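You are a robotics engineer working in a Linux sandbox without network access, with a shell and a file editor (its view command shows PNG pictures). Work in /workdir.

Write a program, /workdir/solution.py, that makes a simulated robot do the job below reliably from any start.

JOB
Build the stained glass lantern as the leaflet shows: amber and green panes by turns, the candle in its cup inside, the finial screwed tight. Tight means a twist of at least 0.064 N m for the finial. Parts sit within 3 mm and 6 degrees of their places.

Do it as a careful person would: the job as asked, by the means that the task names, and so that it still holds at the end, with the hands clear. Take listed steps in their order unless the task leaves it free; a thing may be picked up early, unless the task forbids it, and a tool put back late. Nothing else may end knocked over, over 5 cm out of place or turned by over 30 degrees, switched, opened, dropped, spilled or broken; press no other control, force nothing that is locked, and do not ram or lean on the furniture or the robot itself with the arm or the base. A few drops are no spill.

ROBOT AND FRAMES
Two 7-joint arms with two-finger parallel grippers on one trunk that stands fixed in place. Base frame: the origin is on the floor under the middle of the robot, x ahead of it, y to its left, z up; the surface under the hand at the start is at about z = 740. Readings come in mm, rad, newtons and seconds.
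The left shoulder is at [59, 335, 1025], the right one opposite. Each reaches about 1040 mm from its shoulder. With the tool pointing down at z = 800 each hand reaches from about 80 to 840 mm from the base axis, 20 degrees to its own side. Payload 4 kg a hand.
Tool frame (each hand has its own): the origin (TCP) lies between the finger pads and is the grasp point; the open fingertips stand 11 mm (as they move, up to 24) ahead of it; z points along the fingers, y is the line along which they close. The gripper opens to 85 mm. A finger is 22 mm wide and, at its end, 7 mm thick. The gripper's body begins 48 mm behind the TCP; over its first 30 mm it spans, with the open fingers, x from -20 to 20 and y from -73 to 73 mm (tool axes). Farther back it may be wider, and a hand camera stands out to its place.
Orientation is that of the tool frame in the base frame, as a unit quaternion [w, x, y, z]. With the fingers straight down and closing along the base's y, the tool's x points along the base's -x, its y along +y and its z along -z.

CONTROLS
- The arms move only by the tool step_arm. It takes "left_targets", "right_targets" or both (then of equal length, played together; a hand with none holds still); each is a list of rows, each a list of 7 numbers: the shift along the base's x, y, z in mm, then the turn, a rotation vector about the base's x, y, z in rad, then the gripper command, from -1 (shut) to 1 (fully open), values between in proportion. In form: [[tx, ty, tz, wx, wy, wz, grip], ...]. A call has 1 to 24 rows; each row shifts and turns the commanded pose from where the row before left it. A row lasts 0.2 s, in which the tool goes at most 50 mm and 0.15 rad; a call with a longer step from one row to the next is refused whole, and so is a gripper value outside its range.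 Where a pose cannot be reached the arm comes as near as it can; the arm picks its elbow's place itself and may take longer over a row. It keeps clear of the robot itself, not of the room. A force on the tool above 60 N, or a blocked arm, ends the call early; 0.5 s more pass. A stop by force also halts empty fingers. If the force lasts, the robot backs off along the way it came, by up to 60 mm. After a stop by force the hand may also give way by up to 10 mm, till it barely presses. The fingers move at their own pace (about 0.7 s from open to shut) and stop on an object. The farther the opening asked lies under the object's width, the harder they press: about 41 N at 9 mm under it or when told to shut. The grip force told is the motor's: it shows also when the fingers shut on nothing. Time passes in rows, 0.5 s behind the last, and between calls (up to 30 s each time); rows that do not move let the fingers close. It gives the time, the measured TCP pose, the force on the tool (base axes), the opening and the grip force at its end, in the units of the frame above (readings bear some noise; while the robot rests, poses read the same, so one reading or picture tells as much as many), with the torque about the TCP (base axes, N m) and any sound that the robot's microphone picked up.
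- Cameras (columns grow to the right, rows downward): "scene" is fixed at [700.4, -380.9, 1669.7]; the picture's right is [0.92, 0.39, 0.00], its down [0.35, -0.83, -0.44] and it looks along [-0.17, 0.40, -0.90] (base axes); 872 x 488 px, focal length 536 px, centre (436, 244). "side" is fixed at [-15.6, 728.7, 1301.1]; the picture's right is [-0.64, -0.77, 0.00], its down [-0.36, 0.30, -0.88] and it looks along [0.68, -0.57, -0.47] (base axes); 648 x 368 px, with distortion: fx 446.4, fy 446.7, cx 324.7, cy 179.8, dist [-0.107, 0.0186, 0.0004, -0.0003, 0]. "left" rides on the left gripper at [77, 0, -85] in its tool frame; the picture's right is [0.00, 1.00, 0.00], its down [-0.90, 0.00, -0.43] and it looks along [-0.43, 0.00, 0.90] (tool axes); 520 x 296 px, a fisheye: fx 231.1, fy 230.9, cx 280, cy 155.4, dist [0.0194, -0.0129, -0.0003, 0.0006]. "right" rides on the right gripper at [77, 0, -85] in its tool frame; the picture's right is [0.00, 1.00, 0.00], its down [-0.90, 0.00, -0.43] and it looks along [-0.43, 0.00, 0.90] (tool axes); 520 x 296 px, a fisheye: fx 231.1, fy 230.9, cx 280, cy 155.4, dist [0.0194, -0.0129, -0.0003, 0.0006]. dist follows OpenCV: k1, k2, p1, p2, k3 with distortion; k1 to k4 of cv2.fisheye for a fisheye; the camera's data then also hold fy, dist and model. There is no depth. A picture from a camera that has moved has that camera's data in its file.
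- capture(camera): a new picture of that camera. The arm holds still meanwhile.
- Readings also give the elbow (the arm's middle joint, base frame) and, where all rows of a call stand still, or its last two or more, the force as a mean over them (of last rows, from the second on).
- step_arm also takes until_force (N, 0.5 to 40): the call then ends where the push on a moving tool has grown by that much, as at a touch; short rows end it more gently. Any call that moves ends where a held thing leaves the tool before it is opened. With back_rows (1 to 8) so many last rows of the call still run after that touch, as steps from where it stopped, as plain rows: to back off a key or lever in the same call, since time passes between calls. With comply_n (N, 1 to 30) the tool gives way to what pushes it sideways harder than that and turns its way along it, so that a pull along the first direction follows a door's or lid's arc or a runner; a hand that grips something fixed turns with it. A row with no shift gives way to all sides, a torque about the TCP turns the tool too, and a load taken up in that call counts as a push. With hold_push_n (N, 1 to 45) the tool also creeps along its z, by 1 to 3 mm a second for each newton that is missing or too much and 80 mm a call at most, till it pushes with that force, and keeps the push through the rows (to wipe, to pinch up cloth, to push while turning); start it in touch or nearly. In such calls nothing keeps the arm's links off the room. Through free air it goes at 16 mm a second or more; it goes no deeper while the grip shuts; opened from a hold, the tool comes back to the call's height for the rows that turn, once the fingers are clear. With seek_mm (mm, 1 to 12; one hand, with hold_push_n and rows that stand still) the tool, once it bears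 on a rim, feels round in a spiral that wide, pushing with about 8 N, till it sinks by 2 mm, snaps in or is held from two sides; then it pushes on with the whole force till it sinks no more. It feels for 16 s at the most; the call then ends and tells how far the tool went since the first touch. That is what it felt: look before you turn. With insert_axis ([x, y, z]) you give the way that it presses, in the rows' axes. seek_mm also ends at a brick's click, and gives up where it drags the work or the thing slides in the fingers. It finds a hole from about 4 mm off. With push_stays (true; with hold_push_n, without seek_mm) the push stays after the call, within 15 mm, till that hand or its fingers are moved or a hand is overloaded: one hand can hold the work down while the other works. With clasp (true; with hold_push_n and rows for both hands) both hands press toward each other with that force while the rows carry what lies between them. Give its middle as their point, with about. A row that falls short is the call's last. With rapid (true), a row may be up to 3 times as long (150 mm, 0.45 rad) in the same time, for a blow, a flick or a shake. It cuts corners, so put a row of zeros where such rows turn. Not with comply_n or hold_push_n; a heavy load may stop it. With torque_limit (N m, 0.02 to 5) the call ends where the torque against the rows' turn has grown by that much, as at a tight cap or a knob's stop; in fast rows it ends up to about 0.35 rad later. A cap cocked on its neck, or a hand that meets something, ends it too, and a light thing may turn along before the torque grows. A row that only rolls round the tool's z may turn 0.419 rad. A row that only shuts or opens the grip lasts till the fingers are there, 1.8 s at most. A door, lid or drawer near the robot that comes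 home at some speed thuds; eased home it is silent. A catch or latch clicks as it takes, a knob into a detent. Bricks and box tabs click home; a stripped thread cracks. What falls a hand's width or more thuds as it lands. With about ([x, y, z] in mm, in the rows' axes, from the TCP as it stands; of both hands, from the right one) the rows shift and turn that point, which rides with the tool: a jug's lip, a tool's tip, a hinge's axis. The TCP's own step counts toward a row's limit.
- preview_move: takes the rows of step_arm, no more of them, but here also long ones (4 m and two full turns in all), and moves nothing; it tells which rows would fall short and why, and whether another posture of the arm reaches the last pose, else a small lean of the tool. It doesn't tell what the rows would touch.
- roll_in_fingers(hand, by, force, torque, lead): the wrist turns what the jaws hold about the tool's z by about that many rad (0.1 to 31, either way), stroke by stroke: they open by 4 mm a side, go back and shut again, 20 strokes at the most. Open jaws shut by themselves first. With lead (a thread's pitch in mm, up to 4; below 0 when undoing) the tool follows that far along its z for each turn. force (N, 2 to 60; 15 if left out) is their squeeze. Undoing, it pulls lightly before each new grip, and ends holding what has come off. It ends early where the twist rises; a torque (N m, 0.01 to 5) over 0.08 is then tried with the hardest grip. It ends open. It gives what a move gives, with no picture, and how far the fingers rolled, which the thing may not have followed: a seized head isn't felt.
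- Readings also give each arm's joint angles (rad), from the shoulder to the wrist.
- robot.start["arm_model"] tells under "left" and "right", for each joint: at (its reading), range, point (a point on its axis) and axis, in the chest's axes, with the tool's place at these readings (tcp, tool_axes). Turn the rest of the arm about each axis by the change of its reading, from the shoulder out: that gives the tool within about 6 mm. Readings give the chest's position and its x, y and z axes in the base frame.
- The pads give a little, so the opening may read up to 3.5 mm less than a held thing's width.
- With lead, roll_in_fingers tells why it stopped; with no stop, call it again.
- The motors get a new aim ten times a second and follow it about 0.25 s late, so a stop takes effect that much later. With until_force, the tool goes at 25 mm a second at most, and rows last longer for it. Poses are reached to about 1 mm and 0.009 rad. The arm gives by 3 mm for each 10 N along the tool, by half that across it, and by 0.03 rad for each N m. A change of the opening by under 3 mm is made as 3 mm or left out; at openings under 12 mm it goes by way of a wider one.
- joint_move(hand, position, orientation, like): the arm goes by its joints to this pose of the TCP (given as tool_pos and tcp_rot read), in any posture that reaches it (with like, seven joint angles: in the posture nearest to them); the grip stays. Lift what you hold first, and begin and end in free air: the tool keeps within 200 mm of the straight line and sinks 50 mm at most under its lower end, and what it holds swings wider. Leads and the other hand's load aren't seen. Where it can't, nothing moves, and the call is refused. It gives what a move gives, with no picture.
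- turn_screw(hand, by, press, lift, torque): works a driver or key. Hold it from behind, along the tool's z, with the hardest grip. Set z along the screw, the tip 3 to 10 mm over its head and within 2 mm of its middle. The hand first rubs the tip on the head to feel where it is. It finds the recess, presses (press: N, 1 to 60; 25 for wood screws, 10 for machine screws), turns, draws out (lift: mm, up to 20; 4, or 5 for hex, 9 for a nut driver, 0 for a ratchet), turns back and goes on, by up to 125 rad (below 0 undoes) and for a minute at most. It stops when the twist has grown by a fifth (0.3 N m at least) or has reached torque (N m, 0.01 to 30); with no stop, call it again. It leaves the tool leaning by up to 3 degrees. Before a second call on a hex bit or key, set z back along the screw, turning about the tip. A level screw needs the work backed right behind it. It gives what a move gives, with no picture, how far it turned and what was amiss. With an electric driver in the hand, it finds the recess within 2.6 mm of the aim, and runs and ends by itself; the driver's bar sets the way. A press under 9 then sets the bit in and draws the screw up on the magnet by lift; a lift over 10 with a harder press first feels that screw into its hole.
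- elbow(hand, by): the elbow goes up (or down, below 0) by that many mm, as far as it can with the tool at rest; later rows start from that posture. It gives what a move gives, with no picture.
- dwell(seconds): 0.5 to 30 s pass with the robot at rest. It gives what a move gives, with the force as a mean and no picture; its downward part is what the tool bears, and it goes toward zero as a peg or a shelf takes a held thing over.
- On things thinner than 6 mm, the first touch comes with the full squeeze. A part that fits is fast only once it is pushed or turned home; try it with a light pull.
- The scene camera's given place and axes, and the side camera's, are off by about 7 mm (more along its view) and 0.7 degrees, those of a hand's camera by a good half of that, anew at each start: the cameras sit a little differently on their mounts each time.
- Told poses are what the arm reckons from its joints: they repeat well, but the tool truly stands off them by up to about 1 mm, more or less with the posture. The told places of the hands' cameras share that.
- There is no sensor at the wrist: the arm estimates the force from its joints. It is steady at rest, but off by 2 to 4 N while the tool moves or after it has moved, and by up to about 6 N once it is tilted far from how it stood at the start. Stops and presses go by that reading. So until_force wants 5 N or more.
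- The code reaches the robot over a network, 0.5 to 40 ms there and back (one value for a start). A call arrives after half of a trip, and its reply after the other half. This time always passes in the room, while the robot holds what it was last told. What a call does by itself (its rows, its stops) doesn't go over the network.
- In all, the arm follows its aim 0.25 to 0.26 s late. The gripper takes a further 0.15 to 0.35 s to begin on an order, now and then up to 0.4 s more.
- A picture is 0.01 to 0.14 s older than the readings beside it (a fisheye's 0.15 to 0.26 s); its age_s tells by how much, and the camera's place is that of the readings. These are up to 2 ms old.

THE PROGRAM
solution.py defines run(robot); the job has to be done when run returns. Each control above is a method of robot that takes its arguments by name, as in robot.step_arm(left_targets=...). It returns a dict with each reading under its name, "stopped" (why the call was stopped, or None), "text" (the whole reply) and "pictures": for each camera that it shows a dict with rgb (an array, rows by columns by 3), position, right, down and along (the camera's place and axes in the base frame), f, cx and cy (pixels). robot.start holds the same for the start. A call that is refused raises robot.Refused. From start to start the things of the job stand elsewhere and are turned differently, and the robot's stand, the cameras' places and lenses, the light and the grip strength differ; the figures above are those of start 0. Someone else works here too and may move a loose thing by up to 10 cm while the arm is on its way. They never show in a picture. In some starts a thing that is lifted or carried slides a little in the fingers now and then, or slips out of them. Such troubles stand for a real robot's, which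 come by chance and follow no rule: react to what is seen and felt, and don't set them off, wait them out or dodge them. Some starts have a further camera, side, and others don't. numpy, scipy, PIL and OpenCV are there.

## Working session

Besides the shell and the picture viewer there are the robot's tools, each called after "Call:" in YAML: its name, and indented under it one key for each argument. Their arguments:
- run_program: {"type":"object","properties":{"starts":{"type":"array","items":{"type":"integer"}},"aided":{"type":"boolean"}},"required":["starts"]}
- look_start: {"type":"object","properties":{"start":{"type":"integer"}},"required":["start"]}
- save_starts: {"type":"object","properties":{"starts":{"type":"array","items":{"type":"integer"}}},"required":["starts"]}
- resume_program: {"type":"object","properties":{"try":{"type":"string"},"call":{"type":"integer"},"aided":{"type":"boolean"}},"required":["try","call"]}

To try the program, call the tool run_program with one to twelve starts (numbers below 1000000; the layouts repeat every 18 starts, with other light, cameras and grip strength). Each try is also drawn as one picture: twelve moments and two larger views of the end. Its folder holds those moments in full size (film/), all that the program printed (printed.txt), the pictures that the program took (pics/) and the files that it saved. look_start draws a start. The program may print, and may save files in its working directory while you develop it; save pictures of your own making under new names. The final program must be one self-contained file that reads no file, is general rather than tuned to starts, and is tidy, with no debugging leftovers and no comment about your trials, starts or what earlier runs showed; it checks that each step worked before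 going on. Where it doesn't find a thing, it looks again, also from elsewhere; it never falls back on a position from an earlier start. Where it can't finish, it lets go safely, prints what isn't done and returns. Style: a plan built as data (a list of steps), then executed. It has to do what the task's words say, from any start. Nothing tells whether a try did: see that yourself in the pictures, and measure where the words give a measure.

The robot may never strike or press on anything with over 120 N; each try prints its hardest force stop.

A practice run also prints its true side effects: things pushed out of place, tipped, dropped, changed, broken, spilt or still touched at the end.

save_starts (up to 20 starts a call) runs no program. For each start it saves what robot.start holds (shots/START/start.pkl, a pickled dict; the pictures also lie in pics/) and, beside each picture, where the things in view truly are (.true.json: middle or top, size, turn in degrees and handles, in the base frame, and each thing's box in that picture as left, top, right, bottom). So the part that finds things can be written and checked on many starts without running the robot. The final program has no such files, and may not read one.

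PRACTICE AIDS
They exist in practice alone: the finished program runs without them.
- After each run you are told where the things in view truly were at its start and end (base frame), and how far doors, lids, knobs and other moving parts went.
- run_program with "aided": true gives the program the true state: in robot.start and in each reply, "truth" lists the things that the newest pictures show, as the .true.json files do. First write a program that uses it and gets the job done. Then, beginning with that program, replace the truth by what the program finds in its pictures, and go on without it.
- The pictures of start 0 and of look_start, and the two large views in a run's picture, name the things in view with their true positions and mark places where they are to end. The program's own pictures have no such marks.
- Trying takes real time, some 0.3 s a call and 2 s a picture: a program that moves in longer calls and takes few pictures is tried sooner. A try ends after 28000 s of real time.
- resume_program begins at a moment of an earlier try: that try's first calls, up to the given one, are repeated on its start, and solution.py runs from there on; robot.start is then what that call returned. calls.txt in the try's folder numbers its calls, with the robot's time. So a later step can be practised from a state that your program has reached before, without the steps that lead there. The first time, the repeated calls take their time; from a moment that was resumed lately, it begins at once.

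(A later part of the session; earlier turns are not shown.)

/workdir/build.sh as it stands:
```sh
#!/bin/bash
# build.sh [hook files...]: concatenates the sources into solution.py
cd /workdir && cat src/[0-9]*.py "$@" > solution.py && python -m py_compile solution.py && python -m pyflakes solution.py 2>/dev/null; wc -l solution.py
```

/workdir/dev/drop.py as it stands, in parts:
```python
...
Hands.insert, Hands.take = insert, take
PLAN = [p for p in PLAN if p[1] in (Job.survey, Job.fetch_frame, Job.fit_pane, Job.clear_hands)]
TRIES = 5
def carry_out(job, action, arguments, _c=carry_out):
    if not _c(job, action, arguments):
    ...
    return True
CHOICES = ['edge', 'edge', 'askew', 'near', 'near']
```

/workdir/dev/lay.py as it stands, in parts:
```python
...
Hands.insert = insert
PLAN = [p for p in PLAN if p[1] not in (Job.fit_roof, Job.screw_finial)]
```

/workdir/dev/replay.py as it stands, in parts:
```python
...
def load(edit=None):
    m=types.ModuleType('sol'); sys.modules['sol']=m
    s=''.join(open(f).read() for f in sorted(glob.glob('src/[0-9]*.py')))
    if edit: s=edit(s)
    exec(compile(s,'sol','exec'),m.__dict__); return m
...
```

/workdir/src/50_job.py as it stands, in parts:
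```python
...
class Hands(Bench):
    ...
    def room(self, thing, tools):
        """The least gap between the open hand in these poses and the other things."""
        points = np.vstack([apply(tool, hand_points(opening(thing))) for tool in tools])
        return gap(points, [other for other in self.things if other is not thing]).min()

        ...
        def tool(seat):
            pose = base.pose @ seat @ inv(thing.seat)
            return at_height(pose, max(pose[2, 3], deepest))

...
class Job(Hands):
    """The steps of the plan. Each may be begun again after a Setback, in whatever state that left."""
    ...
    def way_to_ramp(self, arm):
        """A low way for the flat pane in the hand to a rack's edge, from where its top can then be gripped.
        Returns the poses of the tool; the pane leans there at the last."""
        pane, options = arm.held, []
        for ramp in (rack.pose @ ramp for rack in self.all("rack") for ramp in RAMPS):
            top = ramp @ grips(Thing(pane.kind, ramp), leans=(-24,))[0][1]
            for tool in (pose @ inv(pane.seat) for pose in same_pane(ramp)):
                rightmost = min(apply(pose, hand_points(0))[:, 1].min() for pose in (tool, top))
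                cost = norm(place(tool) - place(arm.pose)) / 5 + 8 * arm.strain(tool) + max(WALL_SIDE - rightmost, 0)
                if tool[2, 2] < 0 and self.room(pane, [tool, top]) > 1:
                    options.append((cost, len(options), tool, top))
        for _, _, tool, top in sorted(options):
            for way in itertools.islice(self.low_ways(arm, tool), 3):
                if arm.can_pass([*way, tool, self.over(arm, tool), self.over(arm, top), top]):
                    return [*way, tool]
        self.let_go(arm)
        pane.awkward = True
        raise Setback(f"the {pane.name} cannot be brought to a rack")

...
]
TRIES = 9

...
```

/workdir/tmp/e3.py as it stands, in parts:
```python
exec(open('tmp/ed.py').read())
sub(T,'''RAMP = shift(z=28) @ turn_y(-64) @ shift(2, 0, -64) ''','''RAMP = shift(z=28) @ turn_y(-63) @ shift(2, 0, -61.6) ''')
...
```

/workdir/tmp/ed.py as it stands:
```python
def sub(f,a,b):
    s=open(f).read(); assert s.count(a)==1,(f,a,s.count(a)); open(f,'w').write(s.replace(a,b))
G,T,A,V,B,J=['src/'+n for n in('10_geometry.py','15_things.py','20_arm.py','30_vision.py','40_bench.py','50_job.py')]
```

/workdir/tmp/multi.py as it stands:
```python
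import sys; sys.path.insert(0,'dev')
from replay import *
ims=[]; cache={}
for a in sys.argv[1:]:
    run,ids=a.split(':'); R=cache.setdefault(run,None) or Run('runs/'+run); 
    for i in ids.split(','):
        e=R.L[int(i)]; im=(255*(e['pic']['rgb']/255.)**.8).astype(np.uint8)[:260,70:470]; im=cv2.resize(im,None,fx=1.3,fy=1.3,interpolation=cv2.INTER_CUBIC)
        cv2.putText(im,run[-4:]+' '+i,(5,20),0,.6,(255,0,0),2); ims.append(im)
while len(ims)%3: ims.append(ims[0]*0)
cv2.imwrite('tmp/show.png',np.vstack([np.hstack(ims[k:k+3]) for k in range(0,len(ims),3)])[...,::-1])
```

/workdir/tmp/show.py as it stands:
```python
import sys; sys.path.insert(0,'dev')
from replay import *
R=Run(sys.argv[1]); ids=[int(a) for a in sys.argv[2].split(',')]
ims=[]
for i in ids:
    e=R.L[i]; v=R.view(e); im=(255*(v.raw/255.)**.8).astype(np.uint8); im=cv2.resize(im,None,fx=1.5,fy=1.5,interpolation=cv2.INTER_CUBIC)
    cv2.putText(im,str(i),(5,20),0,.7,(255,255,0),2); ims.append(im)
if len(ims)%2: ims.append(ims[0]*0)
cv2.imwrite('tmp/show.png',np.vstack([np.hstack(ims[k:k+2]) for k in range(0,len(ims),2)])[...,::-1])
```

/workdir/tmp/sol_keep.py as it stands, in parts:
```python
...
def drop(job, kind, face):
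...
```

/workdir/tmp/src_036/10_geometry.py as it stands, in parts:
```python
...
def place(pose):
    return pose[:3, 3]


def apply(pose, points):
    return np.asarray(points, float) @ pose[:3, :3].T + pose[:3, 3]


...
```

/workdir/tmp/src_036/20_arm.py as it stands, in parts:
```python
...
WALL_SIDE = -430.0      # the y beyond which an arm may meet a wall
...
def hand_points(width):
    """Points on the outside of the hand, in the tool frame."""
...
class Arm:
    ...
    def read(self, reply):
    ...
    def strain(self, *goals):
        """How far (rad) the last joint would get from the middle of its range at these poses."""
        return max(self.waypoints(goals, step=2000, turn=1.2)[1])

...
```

```bash
cd /workdir; python - <<'E'
exec(open('tmp/ed.py').read())
sub(J,'''                rightmost = min(apply(pose, hand_points(0))[:, 1].min() for pose in (tool, top))
                cost = norm(place(tool) - place(arm.pose)) / 5 + 8 * arm.strain(tool) + max(WALL_SIDE - rightmost, 0)
                if tool[2, 2] < 0 and self.room(pane, [tool, top]) > 1:
                    options.append((cost, len(options), tool, top))
''','''                if tool[2, 2] < 0 and self.room(pane, [tool, top]) > 1:
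                    rightmost = min(apply(pose, hand_points(0))[:, 1].min() for pose in (tool, top))
                    cost = (norm(place(tool) - place(arm.pose)) / 5 + 9 * arm.strain(tool, top) ** 2
                            + max(WALL_SIDE - rightmost, 0))
                    options.append((cost, len(options), tool, top))
''')
sub(J,'TRIES = 9','TRIES = 12')
s=open('dev/drop.py').read()
s=s.replace("PLAN = [p for p in PLAN if p[1] in (Job.survey, Job.fetch_frame, Job.fit_pane, Job.clear_hands)]\nTRIES = 5\n","PLAN = [p for p in PLAN if p[1] not in (Job.fit_roof, Job.screw_finial)]\nTRIES = 10\n")
s=s.replace("CHOICES = ['edge', 'edge', 'askew', 'near', 'near']","CHOICES = ['rise', 'edge', 'askew', 'near', 'transit', 'transit']")
open('dev/drop.py','w').write(s)
E
./build.sh dev/hook.py dev/drop.py
```

```text
1755 solution.py
```

Call:
run_program:
  starts: [1001,1003,1005,1006]
  aided: true

```text
start 1001: the program ran to its end; ended at 2203 s after 1039 calls; force stops 0; side effects: none; picture: runs/038_start1001/film.png
truly, at the start (base frame, mm): lantern frame middle [696.0, -11.0, 797.0], turned 87.0 degrees; candle cup middle [461.0, -39.0, 752.0], turned -143.0 degrees; lantern candle middle [531.0, -126.0, 761.0], turned -92.0 degrees; amber pane middle [680.0, 307.0, 798.0], turned -125.0 degrees; amber pane middle [719.0, 279.0, 798.0], turned -125.0 degrees; amber pane middle [759.0, 252.0, 798.0], turned -125.0 degrees; green pane middle [636.0, -187.0, 798.0], turned -84.0 degrees; green pane middle [683.0, -182.0, 798.0], turned -84.0 degrees; green pane middle [731.0, -177.0, 798.0], turned -84.0 degrees; lantern roof middle [746.0, 490.0, 778.0], turned 60.0 degrees; finial middle [635.0, -278.0, 752.0], turned -79.0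 degrees; pane rack middle [682.0, -182.0, 754.0], turned -84.0 degrees
truly, at the end (base frame, mm): lantern frame middle [565.0, 10.0, 797.0], turned 105.0 degrees; candle cup middle [564.0, 10.0, 786.0], turned 101.0 degrees; lantern candle middle [563.0, 11.0, 799.0], turned 152.0 degrees; amber pane middle [579.0, 436.0, 742.0], turned 110.0 degrees; amber pane middle [649.0, 94.0, 742.0], turned -117.0 degrees; amber pane middle [534.0, 232.0, 742.0], turned 148.0 degrees; green pane middle [636.0, -187.0, 798.0], turned -84.0 degrees; green pane middle [683.0, -182.0, 798.0], turned -84.0 degrees; green pane middle [731.0, -177.0, 798.0], turned -84.0 degrees; lantern roof middle [747.0, 492.0, 778.0], turned 59.0 degrees; finial middle [635.0, -278.0, 752.0], turned -79.0 degrees; pane rack middle [718.0, 279.0, 754.0], turned -124.0 degrees; pane rack middle [682.0, -182.0, 754.0], turned -84.0 degrees
[26] fit_pane amber 0 | DROP askew
[43] recover | the amber pane is not found
[61] fit_pane amber 0 | the amber pane is not found
[79] fit_pane amber 0 | the amber pane is not found
[97] fit_pane amber 0 | the amber pane is not found
[115] fit_pane amber 0 | the amber pane is not found
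[133] fit_pane amber 0 | the amber pane is not found
[143] fit_pane amber 0 | the amber pane was not seen where it was expected
[143] fit_pane amber 0 | no hand can get at the amber pane
[143] fit_pane amber 0 | the left hand does not settle at its goal
[143] recover | the left hand did not get to its goal (out of reach)
[150] fit_pane amber 0 | the amber pane cannot be brought to a rack
FAILED ('amber', 0)
[152] fit_pane amber 2 | DROP transit
[158] fit_pane amber 2 | DROP near
[169] fit_pane amber 2 | the amber pane was not seen where it was expected
[176] fit_pane amber 2 | the amber pane cannot be brought to a rack
[183] fit_pane amber 2 | the amber pane cannot be brought to a rack
[190] fit_pane amber 2 | the amber pane cannot be brought to a rack
[197] fit_pane amber 2 | the amber pane cannot be brought to a rack
[204] fit_pane amber 2 | the amber pane cannot be brought to a rack
[211] fit_pane amber 2 | the amber pane cannot be brought to a rack
[218] fit_pane amber 2 | the amber pane cannot be brought to a rack
FAILED ('amber', 2)
   if not _c(job, action, arguments):
           ~~^^^^^^^^^^^^^^^^^^^^^^^^
  File "solution.py", line 1624, in carry_out
    if attempt(job, action, *arguments):
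       ~~~~~~~^^^^^^^^^^^^^^^^^^^^^^^^^
  File "solution.py", line 1697, in attempt
    try: action(job, *arguments); return True
         ~~~~~~^^^^^^^^^^^^^^^^^
  File "solution.py", line 1542, in fit_pane
    pane = min(panes, key=lambda pane: (        # one that lies flat comes last, when its rack is empty
        pane.carrier is not frame, pane.carrier not in self.arms, pane.rest is not UPRIGHT,
        pane.carrier is not None, min(arm.distance(pane.middle) for arm in self.arms)))
ValueError: min() iterable argument is empty

start 1003: the program ran to its end; ended at 1059 s after 843 calls; force stops 0; side effects: ln amber was dropped, not set down; ln amber was dropped, not set down; ln green was dropped, not set down; picture: runs/038_start1003/film.png
truly, at the start (base frame, mm): lantern frame middle [619.0, 18.0, 797.0], turned -36.0 degrees; candle cup middle [478.0, 190.0, 752.0], turned 25.0 degrees; lantern candle middle [424.0, 31.0, 761.0], turned 81.0 degrees; amber pane middle [619.0, 212.0, 798.0], turned -100.0 degrees; amber pane middle [667.0, 204.0, 798.0], turned -100.0 degrees; amber pane middle [714.0, 196.0, 798.0], turned -100.0 degrees; green pane middle [421.0, -170.0, 798.0], turned -89.0 degrees; green pane middle [469.0, -170.0, 798.0], turned -89.0 degrees; green pane middle [517.0, -169.0, 798.0], turned -89.0 degrees; lantern roof middle [475.0, 405.0, 778.0], turned 156.0 degrees; finial middle [628.0, -222.0, 752.0], turned 148.0 degrees; pane rack middle [468.0, -170.0, 754.0], turned -89.0 degrees; pane rack middle [665.0, 204.0, 754.0], turned -100.0 degrees
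truly, at the end (base frame, mm): lantern frame middle [562.0, -14.0, 797.0], turned -45.0 degrees; candle cup middle [562.0, -14.0, 786.0], turned 139.0 degrees; lantern candle middle [563.0, -14.0, 799.0], turned -167.0 degrees; amber pane middle [576.0, -68.0, 804.0], turned 15.0 degrees; amber pane middle [601.0, 25.0, 804.0], turned 135.0 degrees; amber pane middle [507.0, 0.0, 804.0], turned -105.0 degrees; green pane middle [616.0, -28.0, 804.0], turned -105.0 degrees; green pane middle [522.0, -55.0, 804.0], turned -45.0 degrees; green pane middle [536.0, 3.0, 783.0], turned -30.0 degrees; lantern roof middle [475.0, 405.0, 778.0], turned 156.0 degrees; finial middle [628.0, -222.0, 752.0], turned 148.0 degrees; pane rack middle [469.0, -169.0, 754.0], turned -90.0 degrees
[22] fit_pane amber 0 | DROP edge
[28] fit_pane amber 0 | DROP rise
[35] fit_pane amber 2 | DROP transit
[41] fit_pane amber 2 | the amber pane was not seen where it was expected
[54] fit_pane amber 2 | the amber pane was not seen where it was expected
[55] fit_pane amber 2 | the left hand did not get to its goal (out of reach)
[55] recover | the left hand did not get to its goal (out of reach)
[56] fit_pane amber 2 | the left hand did not get to its goal (out of reach)
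[56] recover | the left hand did not get to its goal (out of reach)
[57] fit_pane amber 2 | the left hand did not get to its goal (out of reach)
[57] recover | the left hand did not get to its goal (out of reach)
[61] fit_pane amber 2 | the left hand did not get to its goal (out of reach)
[69] fit_pane amber 4 | something slipped out of the left hand
[81] fit_pane amber 4 | the left hand did not get to its goal (out of reach)
[89] fit_pane green 1 | DROP edge
[95] fit_pane green 1 | DROP askew
[103] fit_pane green 1 | DROP transit
[112] fit_pane green 3 | the green pane cannot be brought to a rack
[119] fit_pane green 3 | something slipped out of the right hand
[128] fit_pane green 5 | no hand can get at the green pane
The lantern is built.

start 1005: the program ran to its end; ended at 944 s after 779 calls; force stops 0; side effects: none; picture: runs/038_start1005/film.png
truly, at the start (base frame, mm): lantern frame middle [725.0, 27.0, 797.0], turned 121.0 degrees; candle cup middle [506.0, 108.0, 752.0], turned 111.0 degrees; lantern candle middle [495.0, -66.0, 761.0], turned -120.0 degrees; amber pane middle [619.0, 233.0, 798.0], turned -94.0 degrees; amber pane middle [667.0, 230.0, 798.0], turned -94.0 degrees; amber pane middle [715.0, 227.0, 798.0], turned -94.0 degrees; green pane middle [498.0, -233.0, 798.0], turned -85.0 degrees; green pane middle [546.0, -229.0, 798.0], turned -85.0 degrees; green pane middle [594.0, -225.0, 798.0], turned -85.0 degrees; lantern roof middle [729.0, 369.0, 778.0], turned -177.0 degrees; finial middle [728.0, -248.0, 752.0], turned -22.0 degrees; pane rack middle [665.0, 230.0, 754.0], turned -94.0 degrees; pane rack middle [544.0, -229.0, 754.0], turned -85.0 degrees
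truly, at the end (base frame, mm): lantern frame middle [561.0, -1.0, 797.0], turned 100.0 degrees; candle cup middle [561.0, -1.0, 786.0], turned -109.0 degrees; lantern candle middle [562.0, 0.0, 799.0], turned -47.0 degrees; amber pane middle [505.0, -11.0, 804.0], turned 100.0 degrees; amber pane middle [526.0, 41.0, 804.0], turned -140.0 degrees; amber pane middle [581.0, 51.0, 804.0], turned -20.0 degrees; green pane middle [541.0, -53.0, 804.0], turned -20.0 degrees; green pane middle [617.0, 9.0, 804.0], turned -80.0 degrees; green pane middle [593.0, -225.0, 798.0], turned -85.0 degrees; lantern roof middle [729.0, 369.0, 778.0], turned -177.0 degrees; finial middle [728.0, -248.0, 752.0], turned -22.0 degrees; pane rack middle [543.0, -229.0, 754.0], turned -85.0 degrees; pane rack middle [665.0, 230.0, 754.0], turned -94.0 degrees
[18] fit_round candle 37.0 | the candle was not seen where it was expected
[32] fit_pane amber 0 | something slipped out of the left hand
[35] fit_pane amber 0 | DROP edge
[41] fit_pane amber 0 | DROP transit
[47] fit_pane amber 0 | the amber pane was not seen where it was expected
[49] fit_pane amber 0 | DROP transit
[55] fit_pane amber 0 | the amber pane was not seen where it was expected
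[70] fit_pane amber 2 | the amber pane cannot be brought to a rack
[95] fit_pane amber 4 | something slipped out of the left hand
[106] fit_pane amber 4 | the left hand does not reach the amber pane's seat
[106] fit_pane amber 4 | the left hand does not reach the amber pane's seat
[106] put_down | the left hand does not reach the amber pane's seat
[106] fit_pane amber 4 | the left hand does not reach the amber pane's seat
[106] fit_pane amber 4 | the left hand does not reach the amber pane's seat
[106] fit_pane amber 4 | the left hand does not reach the amber pane's seat
[106] put_down | the left hand does not reach the amber pane's seat
[106] fit_pane amber 4 | the left hand does not reach the amber pane's seat
[106] fit_pane amber 4 | the left hand does not reach the amber pane's seat
[106] fit_pane amber 4 | the left hand does not reach the amber pane's seat
[106] put_down | the left hand does not reach the amber pane's seat
[106] fit_pane amber 4 | the left hand does not reach the amber pane's seat
FAILED ('amber', 4)
[106] put_down | the left hand does not reach the amber pane's seat
[112] fit_pane green 3 | something slipped out of the right hand
[125] fit_pane green 3 | the green pane is not seen down in its seat
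[131] fit_pane green 5 | DROP rise
The lantern is built.

start 1006: the program ran to its end; ended at 692 s after 605 calls; force stops 0; side effects: ln green is still touched; picture: runs/038_start1006/film.png
truly, at the start (base frame, mm): lantern frame middle [619.0, 67.0, 797.0], turned 27.0 degrees; candle cup middle [351.0, 71.0, 752.0], turned -124.0 degrees; lantern candle middle [434.0, -29.0, 761.0], turned -161.0 degrees; amber pane middle [459.0, 237.0, 798.0], turned -54.0 degrees; amber pane middle [498.0, 265.0, 798.0], turned -54.0 degrees; amber pane middle [537.0, 293.0, 798.0], turned -54.0 degrees; green pane middle [612.0, -116.0, 798.0], turned -85.0 degrees; green pane middle [660.0, -112.0, 798.0], turned -85.0 degrees; green pane middle [708.0, -108.0, 798.0], turned -85.0 degrees; lantern roof middle [441.0, 499.0, 778.0], turned 30.0 degrees; finial middle [525.0, -265.0, 752.0], turned -163.0 degrees; pane rack middle [496.0, 264.0, 754.0], turned -54.0 degrees; pane rack middle [658.0, -112.0, 754.0], turned -85.0 degrees
truly, at the end (base frame, mm): lantern frame middle [556.0, 14.0, 797.0], turned 1.0 degrees; candle cup middle [557.0, 14.0, 786.0], turned -30.0 degrees; lantern candle middle [557.0, 14.0, 799.0], turned -68.0 degrees; amber pane middle [558.0, -42.0, 804.0], turned -179.0 degrees; amber pane middle [507.0, 41.0, 804.0], turned -119.0 degrees; amber pane middle [604.0, 43.0, 804.0], turned -59.0 degrees; green pane middle [556.0, 70.0, 804.0], turned 1.0 degrees; green pane middle [670.0, -46.0, 742.0], turned -86.0 degrees; green pane middle [432.0, -346.0, 960.0], turned 0.0 degrees; lantern roof middle [441.0, 499.0, 778.0], turned 30.0 degrees; finial middle [525.0, -265.0, 752.0], turned -163.0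 degrees; pane rack middle [500.0, 267.0, 754.0], turned -54.0 degrees; pane rack middle [658.0, -112.0, 754.0], turned -85.0 degrees
[26] fit_pane amber 0 | DROP transit
[32] fit_pane amber 0 | DROP askew
[38] fit_pane amber 0 | DROP rise
[69] fit_pane green 1 | DROP rise
[76] fit_pane green 3 | DROP transit
[82] fit_pane green 3 | DROP transit
[96] fit_pane green 3 | the right hand does not reach the green pane's seat
[96] put_down | the right hand does not reach the green pane's seat
[96] fit_pane green 3 | the right hand does not reach the green pane's seat
[96] fit_pane green 3 | the right hand does not reach the green pane's seat
[96] fit_pane green 3 | the right hand does not reach the green pane's seat
[96] put_down | the right hand does not reach the green pane's seat
[96] fit_pane green 3 | the right hand does not reach the green pane's seat
[96] fit_pane green 3 | the right hand does not reach the green pane's seat
[96] fit_pane green 3 | the right hand does not reach the green pane's seat
[96] put_down | the right hand does not reach the green pane's seat
[96] fit_pane green 3 | the right hand does not reach the green pane's seat
FAILED ('green', 3)
[96] put_down | the right hand does not reach the green pane's seat
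[96] fit_pane green 5 | the right hand does not reach the green pane's seat
[96] fit_pane green 5 | the right hand does not reach the green pane's seat
[96] fit_pane green 5 | the right hand does not reach the green pane's seat
[96] put_down | the right hand does not reach the green pane's seat
[96] fit_pane green 5 | the right hand does not reach the green pane's seat
[96] fit_pane green 5 | the right hand does not reach the green pane's seat
[96] fit_pane green 5 | the right hand does not reach the green pane's seat
[96] put_down | the right hand does not reach the green pane's seat
[96] fit_pane green 5 | the right hand does not reach the green pane's seat
[96] fit_pane green 5 | the right hand does not reach the green pane's seat
[96] fit_pane green 5 | the right hand does not reach the green pane's seat
[96] put_down | the right hand does not reach the green pane's seat
[96] fit_pane green 5 | the right hand does not reach the green pane's seat
FAILED ('green', 5)
[96] put_down | the right hand does not reach the green pane's seat
The lantern is built.
```

```bash
cd /workdir; for r in 1005 1006; do n=$(grep -n "does not reach the" runs/038_start$r/notes.txt | head -1 | cut -d: -f1); sed -n "$((n-6)),$((n+18))p" runs/038_start$r/notes.txt | cut -c1-270; echo .....; done; python - <<'E'
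import pickle,numpy as np
r=pickle.load(open('shots/1005/start.pkl','rb'))
print(np.round(r['arm_model']['left']['range'],2)); print(np.round(r['arm_model']['left']['point']),np.round(r['arm_model']['left']['axis'],2),r['arm_model']['left']['at'],r['arm_model']['left']['tcp'])
E
```

```text
[104] t=708 call=567 left grasp<take<take<pick w=72.1 [701.0, 217.4, 905.4]
   fit amber on_table OK [0.85] moved [-0.2, 0.7, 0.0] err [0.1, 0.0, -1.6] tilt 115/63.8
[105] t=710 call=570 left grasp<take<take<pick w=72.1 [701.7, 217.2, 835.7]
   fit amber on_table OK [0.87] moved [0.0, 0.4, 0.0] err [0.3, 0.4, -1.6] tilt 115/63.8
[106] t=716 call=575 left grasp<take<take<pick w=56.1 [701.8, 217.5, 790.2]
   fit amber on_table OK [0.84] moved [-0.6, -0.1, 0.0] err [0.1, 0.3, -1.6] tilt 115/63.8
SETBACK the left hand does not reach the amber pane's seat
== recover t 718.9
== fit_pane amber 4 t 721.0
SETBACK the left hand does not reach the amber pane's seat
== recover t 721.0
== put_down t 722.5
SETBACK the left hand does not reach the amber pane's seat
== recover t 722.5
== fit_pane amber 4 t 723.9
SETBACK the left hand does not reach the amber pane's seat
== recover t 723.9
== fit_pane amber 4 t 725.4
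SETBACK the left hand does not reach the amber pane's seat
== recover t 725.4
== fit_pane amber 4 t 726.8
SETBACK the left hand does not reach the amber pane's seat
== recover t 726.8
== put_down t 728.3
SETBACK the left hand does not reach the amber pane's seat
.....
   fit green on_table OK [0.97] moved [0.8, -1.5, -0.0] err [-0.2, 0.3, -0.8] tilt 117/64.8
[95] t=643 call=527 right grasp<take<take<pick w=72.0 [657.0, -119.5, 836.4]
   fit green on_table OK [0.88] moved [-0.2, -0.3, -0.0] err [-0.3, -0.1, -0.8] tilt 117/64.8
[96] t=648 call=532 right grasp<take<take<pick w=56.0 [657.6, -119.6, 791.8]
   fit green on_table OK [0.83] moved [-0.5, -0.9, -0.0] err [-0.1, -1.0, -0.8] tilt 116/64.8
   >> preview_move 651.6 can_pass<insert<insert<fit_pane ['right hand would fall short: row 2 (row 2: joint 6 at its end (1 is at the shoulder); short by 7.0 mm and 0.087 rad; another posture of the arm reaches the last pose)']
SETBACK the right hand does not reach the green pane's seat
== recover t 651.6
== put_down t 653.0
SETBACK the right hand does not reach the green pane's seat
== recover t 653.0
== fit_pane green 3 t 654.4
   >> preview_move 654.4 can_pass<insert<insert<fit_pane ['right hand would fall short: row 2 (row 2: joint 6 at its end (1 is at the shoulder); short by 8.0 mm and 0.105 rad; another posture of the arm reaches the last pose)']
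SETBACK the right hand does not reach the green pane's seat
== recover t 654.4
== fit_pane green 3 t 655.8
   >> preview_move 655.8 can_pass<insert<insert<fit_pane ['right hand would fall short: row 2 (row 2: joint 6 at its end (1 is at the shoulder); short by 8.0 mm and 0.105 rad; another posture of the arm reaches the last pose)']
SETBACK the right hand does not reach the green pane's seat
== recover t 655.8
== fit_pane green 3 t 657.2
   >> preview_move 657.2 can_pass<insert<insert<fit_pane ['right hand would fall short: row 2 (row 2: joint 6 at its end (1 is at the shoulder); short by 8.0 mm and 0.105 rad; another posture of the arm reaches the last pose)']
SETBACK the right hand does not reach the green pane's seat
== recover t 657.2
== put_down t 658.7
SETBACK the right hand does not reach the green pane's seat
.....
[[-3.05  3.05]
 [-2.2   2.2 ]
 [-3.05  3.05]
 [ 0.03  2.53]
 [-3.05  3.05]
 [-2.04  2.04]
 [-3.05  3.05]]
[[  60.  330. -128.]
 [  59.  335.    0.]
 [ 171.  367.  175.]
 [ 282.  387.  353.]
 [ 433.  251.  308.]
 [ 511.  184.  284.]
 [ 511.  184.  116.]] [[ 0.    0.   -1.  ]
 [-0.22  0.98  0.  ]
 [ 0.54  0.12  0.83]
 [ 0.5   0.75 -0.44]
 [ 0.74 -0.63 -0.23]
 [ 0.65  0.76  0.  ]
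 [ 0.    0.   -1.  ]] [-0.21904, 0.58765, -0.90268, 1.43676, 0.46478, 1.33884, 2.43596] [511.5, 183.7, -25.8]
```

```bash
cd /workdir; grep -n "def \|HAND" tmp/src_034/50_job.py | sed -n 1,60p; awk '/def hand_across|def pass_across|def raise_pane|def hand_up|def turn_upright/,/def pick/' tmp/src_034/50_job.py | head -90
```

```text
11:HANDOVER = pointing_down(450, 0, TABLE_Z + 250, -90)        # where the left hand leans level to hand on a pane
19:def girth(thing, tool):
25:def opening(thing, tool):
29:def grips(thing, leans=(0,)):
49:def slant_grip(thing):
56:def stood_up(pose):
61:def pane_seat(face):
68:    def __init__(self, robot):
72:    def holder(self):
75:    def room(self, thing, tools):
80:    def choose_grip(self, thing, arms, ways):
98:    def grasp(self, thing, arms, ways):
126:    def take(self, thing, arms, leans=(0,)):
132:    def has_lost(self, arm):
136:    def look_at_load(self, arm):
144:    def let_go(self, arm, carrier=None, spare=12):
154:    def lower(self, arm, height):
160:    def set_down(self, arm, pose):
172:    def spots(self, thing, arms):
180:    def carry_to(self, arm, poses):
191:    def put_aside(self, arm, arms):
202:    def insert(self, arm, base, seats, deepest=0.0):
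207:        def tool(seat):
244:    def confirm(self, thing):
255:    def press_home(self, pane, arm):
263:    def recover(self):
276:    def put_down(self):
281:    def clear_hands(self):
289:    def __init__(self, robot):
293:    def fetch_frame(self, arms=None, radius=605):
312:    def free_path(self, frame, arms, radius):
337:    def can_tip(self, thing, pose):
347:    def lay_for_tipping(self, thing):
357:    def stand_up(self, thing):
376:    def draw_out(self, pane):
390:        def cost(tool, arm):
411:    def turn_up(self, pane):
428:        self.travel(arm, HANDOVER)
429:        arm.move(HANDOVER @ turn_y(-90))
437:    def pick(self, thing, reach, leans=(0,)):
453:    def fit_round(self, kind, height):
462:    def fit_pane(self, colour, face):
477:    def fit_roof(self):
484:    def twist_tight(self, arm):
493:    def screw_finial(self):
535:def attempt(job, action, *arguments):
545:def carry_out(job, action, arguments):
556:def run(robot):
```

```bash
cd /workdir; sed -n 408,436p tmp/src_034/50_job.py; echo; n=$(grep -n "DROP askew" runs/038_start1001/notes.txt | head -1 | cut -d: -f1); sed -n "$((n-2)),$((n+22))p" runs/038_start1001/notes.txt | cut -c1-230; python tmp/multi.py 038_start1001:27,29,31,32 2>&1 | tail -1 || cat tmp/multi.py
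```

```text
        pane.pose = shift(*way) @ at_rest(pane)
        self.find(pane)

    def turn_up(self, pane):
        """Takes a fallen pane by its middle, holds it upright in the left hand and takes it over with the right."""
        for _ in range(3):
            if pane.rest is ON_EDGE and not self.holder():
                self.find(pane)
            if pane.rest is LYING[pane.kind] and not self.holder():
                cramped = gap(apply(pane.pose, pane.corners), self.besides(pane)).min() < 30
                if cramped or pane.doubt > 0:
                    self.draw_out(pane)
            arm = self.holder() or self.take(pane, self.arms, leans=(0, -15, 15, -30, 30))
            pane.seat = min(same_pane(pane.seat), key=lambda seat: seat[0, 2] + seat[2, 0] + seat[2, 1])
            if arm is self.left and pane.seat[0, 2] < -0.99 and pane.seat[0, 3] < 55:
                break
            self.put_aside(arm, self.arms)
        else:
            raise Setback(f"the left hand does not get the {pane.name} square")
        self.origin = self.goal = None
        self.travel(arm, HANDOVER)
        arm.move(HANDOVER @ turn_y(-90))
        tops = [pointing_down(0, 0, GRIP[pane.kind][1], yaw) for yaw in (0, 180)]
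        self.grasp(pane, [self.right], [(0, top) for top in tops if (pane.pose @ top)[1, 0] < 0.5])
        arm.held = self.origin = None
        arm.jaws(opening(pane, arm.pose))
        arm.move(arm.pose @ shift(z=-130))
        arm.move(arm.pose @ turn_y(90))


[26] t=199 call=156 left grasp<take<pick<fit_pane w=55.9 [679.9, 304.7, 849.7]
   fit amber in_slot OK [0.78, 0.78, 0.78, 0.39, 0.38] moved [-0.5, -0.9, -0.0] err [-0.9, -0.2, -0.0] tilt 2/1.5
SETBACK DROP askew
== recover t 203.6
[27] t=207 call=165 left views_of<find<track_down<recover w=68.1 [676.5, 298.6, 926.7]
   fit amber in_slot FAIL [0.09, 0.11, 0.05, 0.21, 0.12] moved [0.0, 0.0, 0.0] err [-40.9, 25.8, -0.0] tilt 2/1.5
[28] t=216 call=169 left look_from<look_at<views_of<find w=68.1 [625.2, 226.9, 1001.2]
   fit amber in_slot FAIL [0.27, 0.28, 0.26, 0.33, 0.18] moved [0.0, 0.0, 0.0] err [-40.9, 25.8, -0.0] tilt 2/1.5
   elbow left 218.0 [320.0, 285.0, 1353.0]
[29] t=222 call=173 left look_from<look_at<views_of<find w=68.1 [675.6, 278.5, 999.8]
   fit amber in_slot FAIL [0.32, 0.26, 0.29, 0.39, 0.19] moved [0.0, 0.0, 0.0] err [-40.9, 25.8, -0.0] tilt 2/1.5
[30] t=227 call=176 left look_from<look_at<views_of<find w=68.1 [675.8, 385.1, 1000.1]
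   fit amber in_slot FAIL [0.29, 0.24, 0.31, 0.31, 0.19] moved [0.0, 0.0, 0.0] err [-40.9, 25.8, -0.0] tilt 2/1.5
   fit amber on_table FAIL [0.38, 0.37, 0.31, 0.28] moved [0.0, 0.0, 0.0] err [-45.3, 19.2, -8.0] tilt 2/0.0
   fit amber anyhow FAIL [0.12, 0.0, 0.0, 0.0] moved [0.0, 0.0, 0.0] err [-45.3, 19.2, -8.0] tilt 2/0.0
[31] t=237 call=180 left look_from<look_at<find<track_down w=68.1 [493.1, 356.9, 909.6]
   fit amber in_slot FAIL [0.29, 0.24, 0.31, 0.31, 0.19] moved [0.0, 0.0, 0.0] err [-40.9, 25.8, -0.0] tilt 2/1.5
   fit amber on_table FAIL [0.39, 0.24, 0.26, 0.45] moved [0.0, 0.0, 0.0] err [-45.3, 19.2, -8.0] tilt 2/0.0
   fit amber anyhow FAIL [0.17, 0.0, 0.0, 0.0] moved [0.0, 0.0, 0.0] err [-45.3, 19.2, -8.0] tilt 2/0.0
[32] t=245 call=183 left look_from<look_at<find<track_down w=68.1 [663.5, 464.1, 909.5]
   fit amber in_slot FAIL [0.29, 0.24, 0.31, 0.31, 0.19] moved [0.0, 0.0, 0.0] err [-40.9, 25.8, -0.0] tilt 2/1.5
   fit amber on_table FAIL [0.38, 0.21, 0.22, 0.45] moved [0.0, 0.0, 0.0] err [-45.3, 19.2, -8.0] tilt 2/0.0
   fit amber anyhow FAIL [0.15, 0.0, 0.0, 0.0] moved [0.0, 0.0, 0.0] err [-45.3, 19.2, -8.0] tilt 2/0.0
[33] t=254 call=186 left look_from<look_at<find<track_down w=68.1 [613.9, 117.9, 911.3]
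   fit amber in_slot FAIL [0.29, 0.24, 0.31, 0.31, 0.19] moved [0.0, 0.0, 0.0] err [-40.9, 25.8, -0.0] tilt 2/1.5
```

```bash
cd /workdir; python tmp/show.py runs/038_start1001 28,31,32,33; cp tmp/show.png tmp/a.png; python - <<'E'
import pickle
L=pickle.load(open('runs/038_start1001/log.pkl','rb'))
print([(t['centre'],t['tilt']) for t in L[31]['truth'] if t['name']=='amber pane'])
E
n=$(grep -n "no hand can get at the green" runs/038_start1003/notes.txt | head -1 | cut -d: -f1); sed -n "$((n-8)),\$p" runs/038_start1003/notes.txt | cut -c1-220
```

```text
[([709.0, 355.0, 789.0], 121), ([719.0, 279.0, 798.0], 2), ([759.0, 251.0, 798.0], 2)]
   fit green on_table OK [0.95] moved [0.7, -0.2, -0.0] err [3.1, 0.0, -1.1] tilt 65/64.3
[127] t=932 call=744 right look_at_load<insert<insert<fit_pane w=56.0 [529.8, -46.5, 981.5]
   fit green in_hand OK [0.87, 0.85, 0.46, 0.52] moved [-2.8, -4.4, -0.4] err [-0.6, -1.9, -3.2] tilt 2/3.0
   fit frame on_table OK [0.65] moved [-1.0, -0.9, -0.0] err [0.0, 0.4, 0.5] tilt 0/0.0
[128] t=943 call=753 right views_of<confirm<fit_pane w=64.8 [535.8, -39.5, 910.7]
   fit frame on_table OK [0.72] moved [0.2, -0.2, 0.0] err [0.2, 0.1, 0.5] tilt 0/0.0
   fit green in_seat OK [0.95, 0.95, 0.37] moved [0.2, -0.4, -0.8] err [1.3, 0.6, -0.8] tilt 0/0.2
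== fit_pane green 5 t 943.2
SETBACK no hand can get at the green pane
== recover t 943.2
== fit_pane green 5 t 945.2
   lower short 0.6
[129] t=966 call=768 right views_of<find<draw_out<prop_up w=85.0 [335.3, -26.3, 904.7]
[130] t=969 call=771 right look_from<look_at<views_of<find w=85.0 [411.7, -116.7, 1000.3]
[131] t=973 call=774 right look_from<look_at<views_of<find w=85.0 [434.3, 19.3, 1000.1]
[132] t=977 call=777 right look_from<look_at<views_of<find w=85.0 [297.0, 5.2, 999.2]
   fit green on_table OK [0.9, 0.9, 0.9, 0.13, 0.36, 0.2, 0.18, 0.33, 0.18, 0.24, 0.22, 0.23, 0.2, 0.19, 0.21] moved [100.3, 2.3, 0.0] err [1.5, 2.0, -0.0] tilt 90/90.0
   fit green anyhow FAIL [0.92, 0.92, 0.92, 0.92] moved [0.0, 0.0, 0.0] err [1.5, 2.0, -0.0] tilt 90/90.0
[133] t=985 call=782 right grasp<prop_up<pick<fit_pane w=72.4 [371.4, -39.4, 904.8]
   fit green on_table OK [0.9] moved [-1.8, -0.5, -0.0] err [-0.3, 1.7, 0.0] tilt 90/90.0
[134] t=987 call=785 right grasp<prop_up<pick<fit_pane w=72.4 [369.5, -38.9, 804.5]
   fit green on_table OK [0.89] moved [-0.2, -0.2, -0.0] err [-0.5, 1.7, -0.0] tilt 90/90.0
[135] t=994 call=791 right grasp<prop_up<pick<fit_pane w=56.0 [369.6, -40.0, 760.7]
   fit green on_table OK [0.85] moved [0.5, 1.3, -0.0] err [-0.1, 1.5, -0.0] tilt 90/90.0
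   lower short -0.4
[136] t=1006 call=800 right views_of<find<prop_up<pick w=75.9 [428.9, -100.0, 906.8]
[137] t=1014 call=807 right look_from<look_at<views_of<find w=75.9 [454.4, -205.0, 998.6]
[138] t=1018 call=810 right look_from<look_at<views_of<find w=75.9 [505.5, -78.8, 1000.6]
[139] t=1023 call=813 right look_from<look_at<views_of<find w=75.9 [369.9, -60.4, 1000.7]
   fit green on_table OK [0.32, 0.41, 0.26, 0.42, 0.66, 0.68, 0.28, 0.34, 0.27, 0.32, 0.2, 0.22, 0.24, 0.27, 0.29] moved [-1.2, 7.3, 0.2] err [2.1, -4.2, -20.0] tilt 65/90.0
   fit green anyhow OK [0.87, 0.87, 0.86, 0.86] moved [0.6, 0.1, -3.1] err [1.7, 0.6, -2.1] tilt 65/65.1
[140] t=1031 call=819 right grasp<take<take<pick w=72.1 [431.1, -158.3, 905.5]
   fit green on_table OK [0.93] moved [0.2, 1.8, -0.0] err [2.1, 2.3, -2.1] tilt 65/65.1
[141] t=1033 call=822 right grasp<take<take<pick w=72.1 [431.5, -156.2, 833.8]
   fit green on_table OK [0.92] moved [-0.0, -0.0, -0.0] err [2.2, 2.3, -2.1] tilt 65/65.1
[142] t=1039 call=827 right grasp<take<take<pick w=56.0 [431.5, -156.3, 790.7]
   fit green on_table OK [0.94] moved [1.0, 0.5, -0.0] err [2.0, 2.8, -2.1] tilt 66/65.1
[143] t=1046 call=834 right look_at_load<insert<insert<fit_pane w=56.0 [607.5, -26.3, 980.7]
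   fit green in_hand OK [0.95, 0.94, 0.46, 0.37] moved [4.9, -1.1, -0.0] err [2.5, 0.8, -1.4] tilt 2/2.9
   fit frame on_table OK [0.81] moved [1.4, 0.8, -0.0] err [1.6, 0.9, 0.5] tilt 0/0.0
[144] t=1056 call=841 right views_of<confirm<fit_pane w=64.8 [598.1, -23.4, 908.2]
   fit frame on_table OK [0.6] moved [0.2, -0.1, 0.0] err [1.8, 0.8, 0.5] tilt 0/0.0
   fit green in_seat OK [0.97, 0.95, 0.36] moved [0.2, 0.1, -1.7] err [2.2, 0.9, -1.7] tilt 0/0.1
== clear_hands t 1055.5
WORST elbow [-419.0, 1, 'tuck_elbow<park<make_way<travel']
```

View /workdir/tmp/a.png

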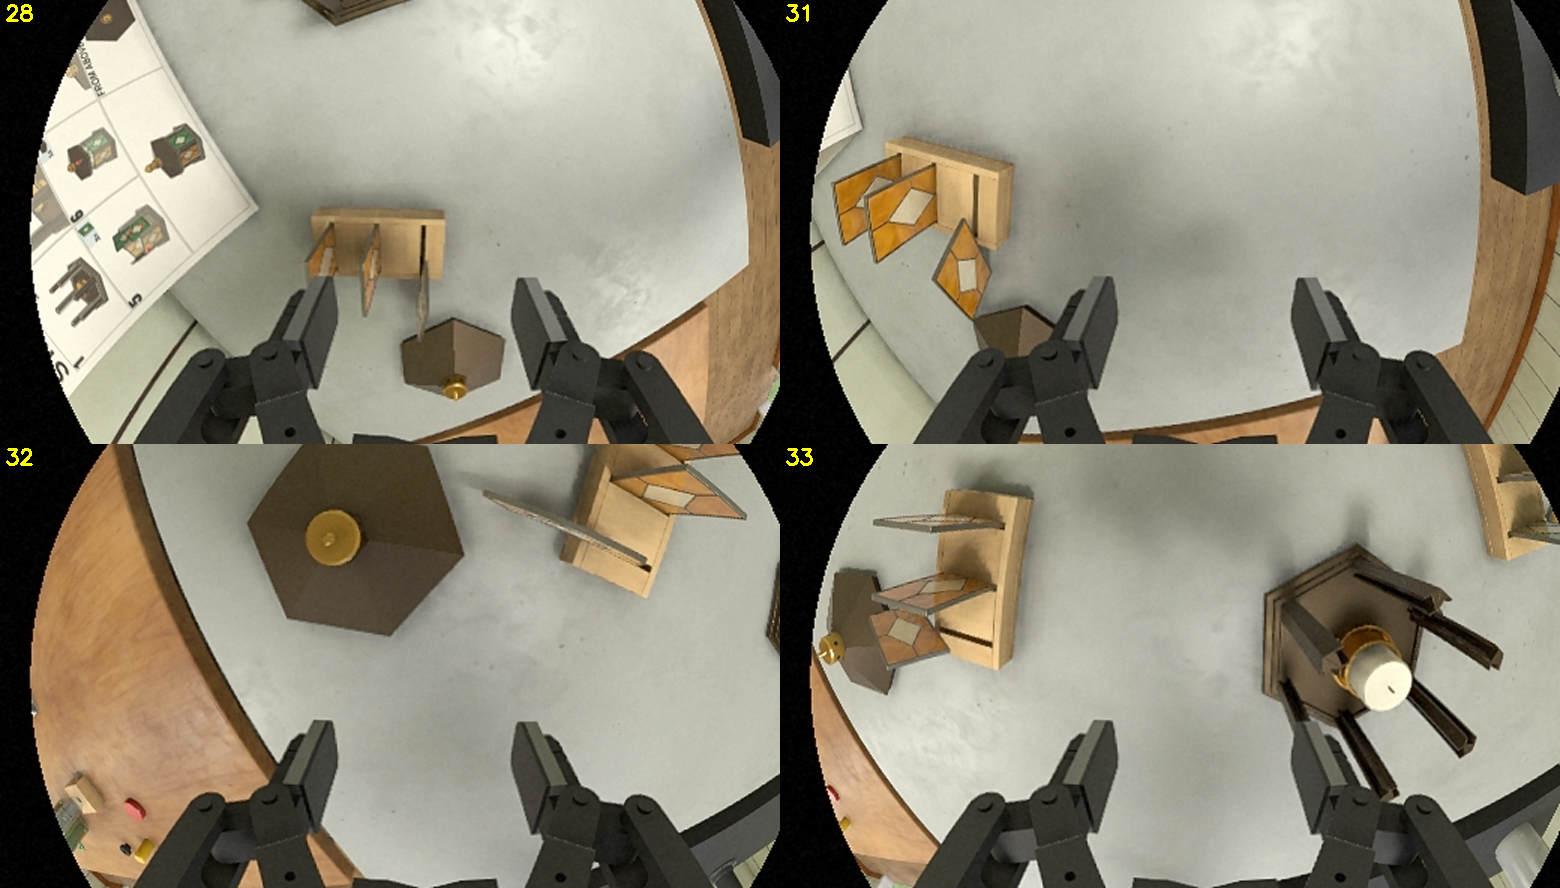

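```bash
cd /workdir; n=$(grep -n "DROP transit" runs/038_start1003/notes.txt | tail -1 | cut -d: -f1); sed -n "$((n-3)),$((n+26))p" runs/038_start1003/notes.txt | cut -c1-200; python tmp/show.py runs/038_start1003 104,105,144,143
```

```text
   fit green in_slot OK [0.93, 0.93, 0.92, 0.49, 0.5] moved [-0.2, -0.2, -0.0] err [2.0, -0.1, -0.1] tilt 2/2.0
[103] t=732 call=594 right grasp<take<take<pick w=56.0 [520.8, -168.8, 850.6]
   fit green in_slot OK [0.98, 0.97, 0.97, 0.42, 0.45] moved [0.3, 0.2, -0.0] err [2.1, 0.5, -0.1] tilt 2/1.7
SETBACK DROP transit
== recover t 738.6
[104] t=744 call=605 right views_of<find<track_down<recover w=67.9 [543.4, 5.2, 1010.9]
   fit frame on_table OK [0.78] moved [1.3, 0.7, -0.0] err [1.0, 1.4, 0.5] tilt 0/0.0
   fit green in_seat OK [0.49, 0.32, 0.24] moved [0.5, -1.4, -8.1] err [12.7, 36.6, 12.9] tilt 87/0.4
== put_down t 743.7
== fit_pane green 1 t 743.7
[105] t=745 call=607 right views_of<confirm<fit_pane w=67.9 [543.3, 5.2, 1010.9]
   fit frame on_table OK [0.78] moved [0.0, -0.0, -0.0] err [1.0, 1.3, 0.5] tilt 0/0.0
   fit green in_seat OK [0.51, 0.27, 0.23] moved [0.5, -1.3, -7.6] err [12.7, 36.6, 13.4] tilt 87/0.4
== fit_pane green 3 t 744.6
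   lower short 3.9
[106] t=765 call=619 right views_of<find<draw_out<prop_up w=85.0 [418.8, -375.0, 904.4]
[107] t=770 call=624 right look_from<look_at<views_of<find w=85.0 [428.3, -330.4, 1000.0]
[108] t=775 call=629 right look_from<look_at<views_of<find w=85.0 [504.1, -330.0, 1000.6]
[109] t=781 call=634 right look_from<look_at<views_of<find w=85.0 [427.0, -242.9, 1000.5]
   fit green on_table OK [0.87, 0.19, 0.87, 0.23, 0.24, 0.87, 0.35, 0.24, 0.29, 0.26, 0.3, 0.31, 0.29, 0.16, 0.23] moved [11.4, 175.8, -26.0] err [1.6, 1.4, 0.0] tilt 90/90.0
   fit green anyhow FAIL [0.88, 0.88, 0.89, 0.88] moved [0.0, 0.0, 0.0] err [1.6, 1.4, 0.0] tilt 90/90.0
[110] t=788 call=639 right grasp<prop_up<pick<fit_pane w=72.4 [432.3, -257.0, 904.1]
   fit green on_table OK [0.94] moved [0.3, 0.0, -0.0] err [1.7, 1.4, -0.0] tilt 90/90.0
[111] t=790 call=642 right grasp<prop_up<pick<fit_pane w=72.4 [432.9, -256.3, 804.3]
   fit green on_table OK [0.88] moved [0.1, -0.4, -0.0] err [2.0, 1.1, 0.0] tilt 90/90.0
[112] t=798 call=649 right grasp<prop_up<pick<fit_pane w=56.0 [433.1, -257.2, 760.5]
   fit green on_table OK [0.95] moved [0.8, 0.3, -0.0] err [2.1, 0.4, 0.0] tilt 90/90.0
SETBACK the green pane cannot be brought to a rack
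== recover t 822.6
== fit_pane green 3 t 825.1
```

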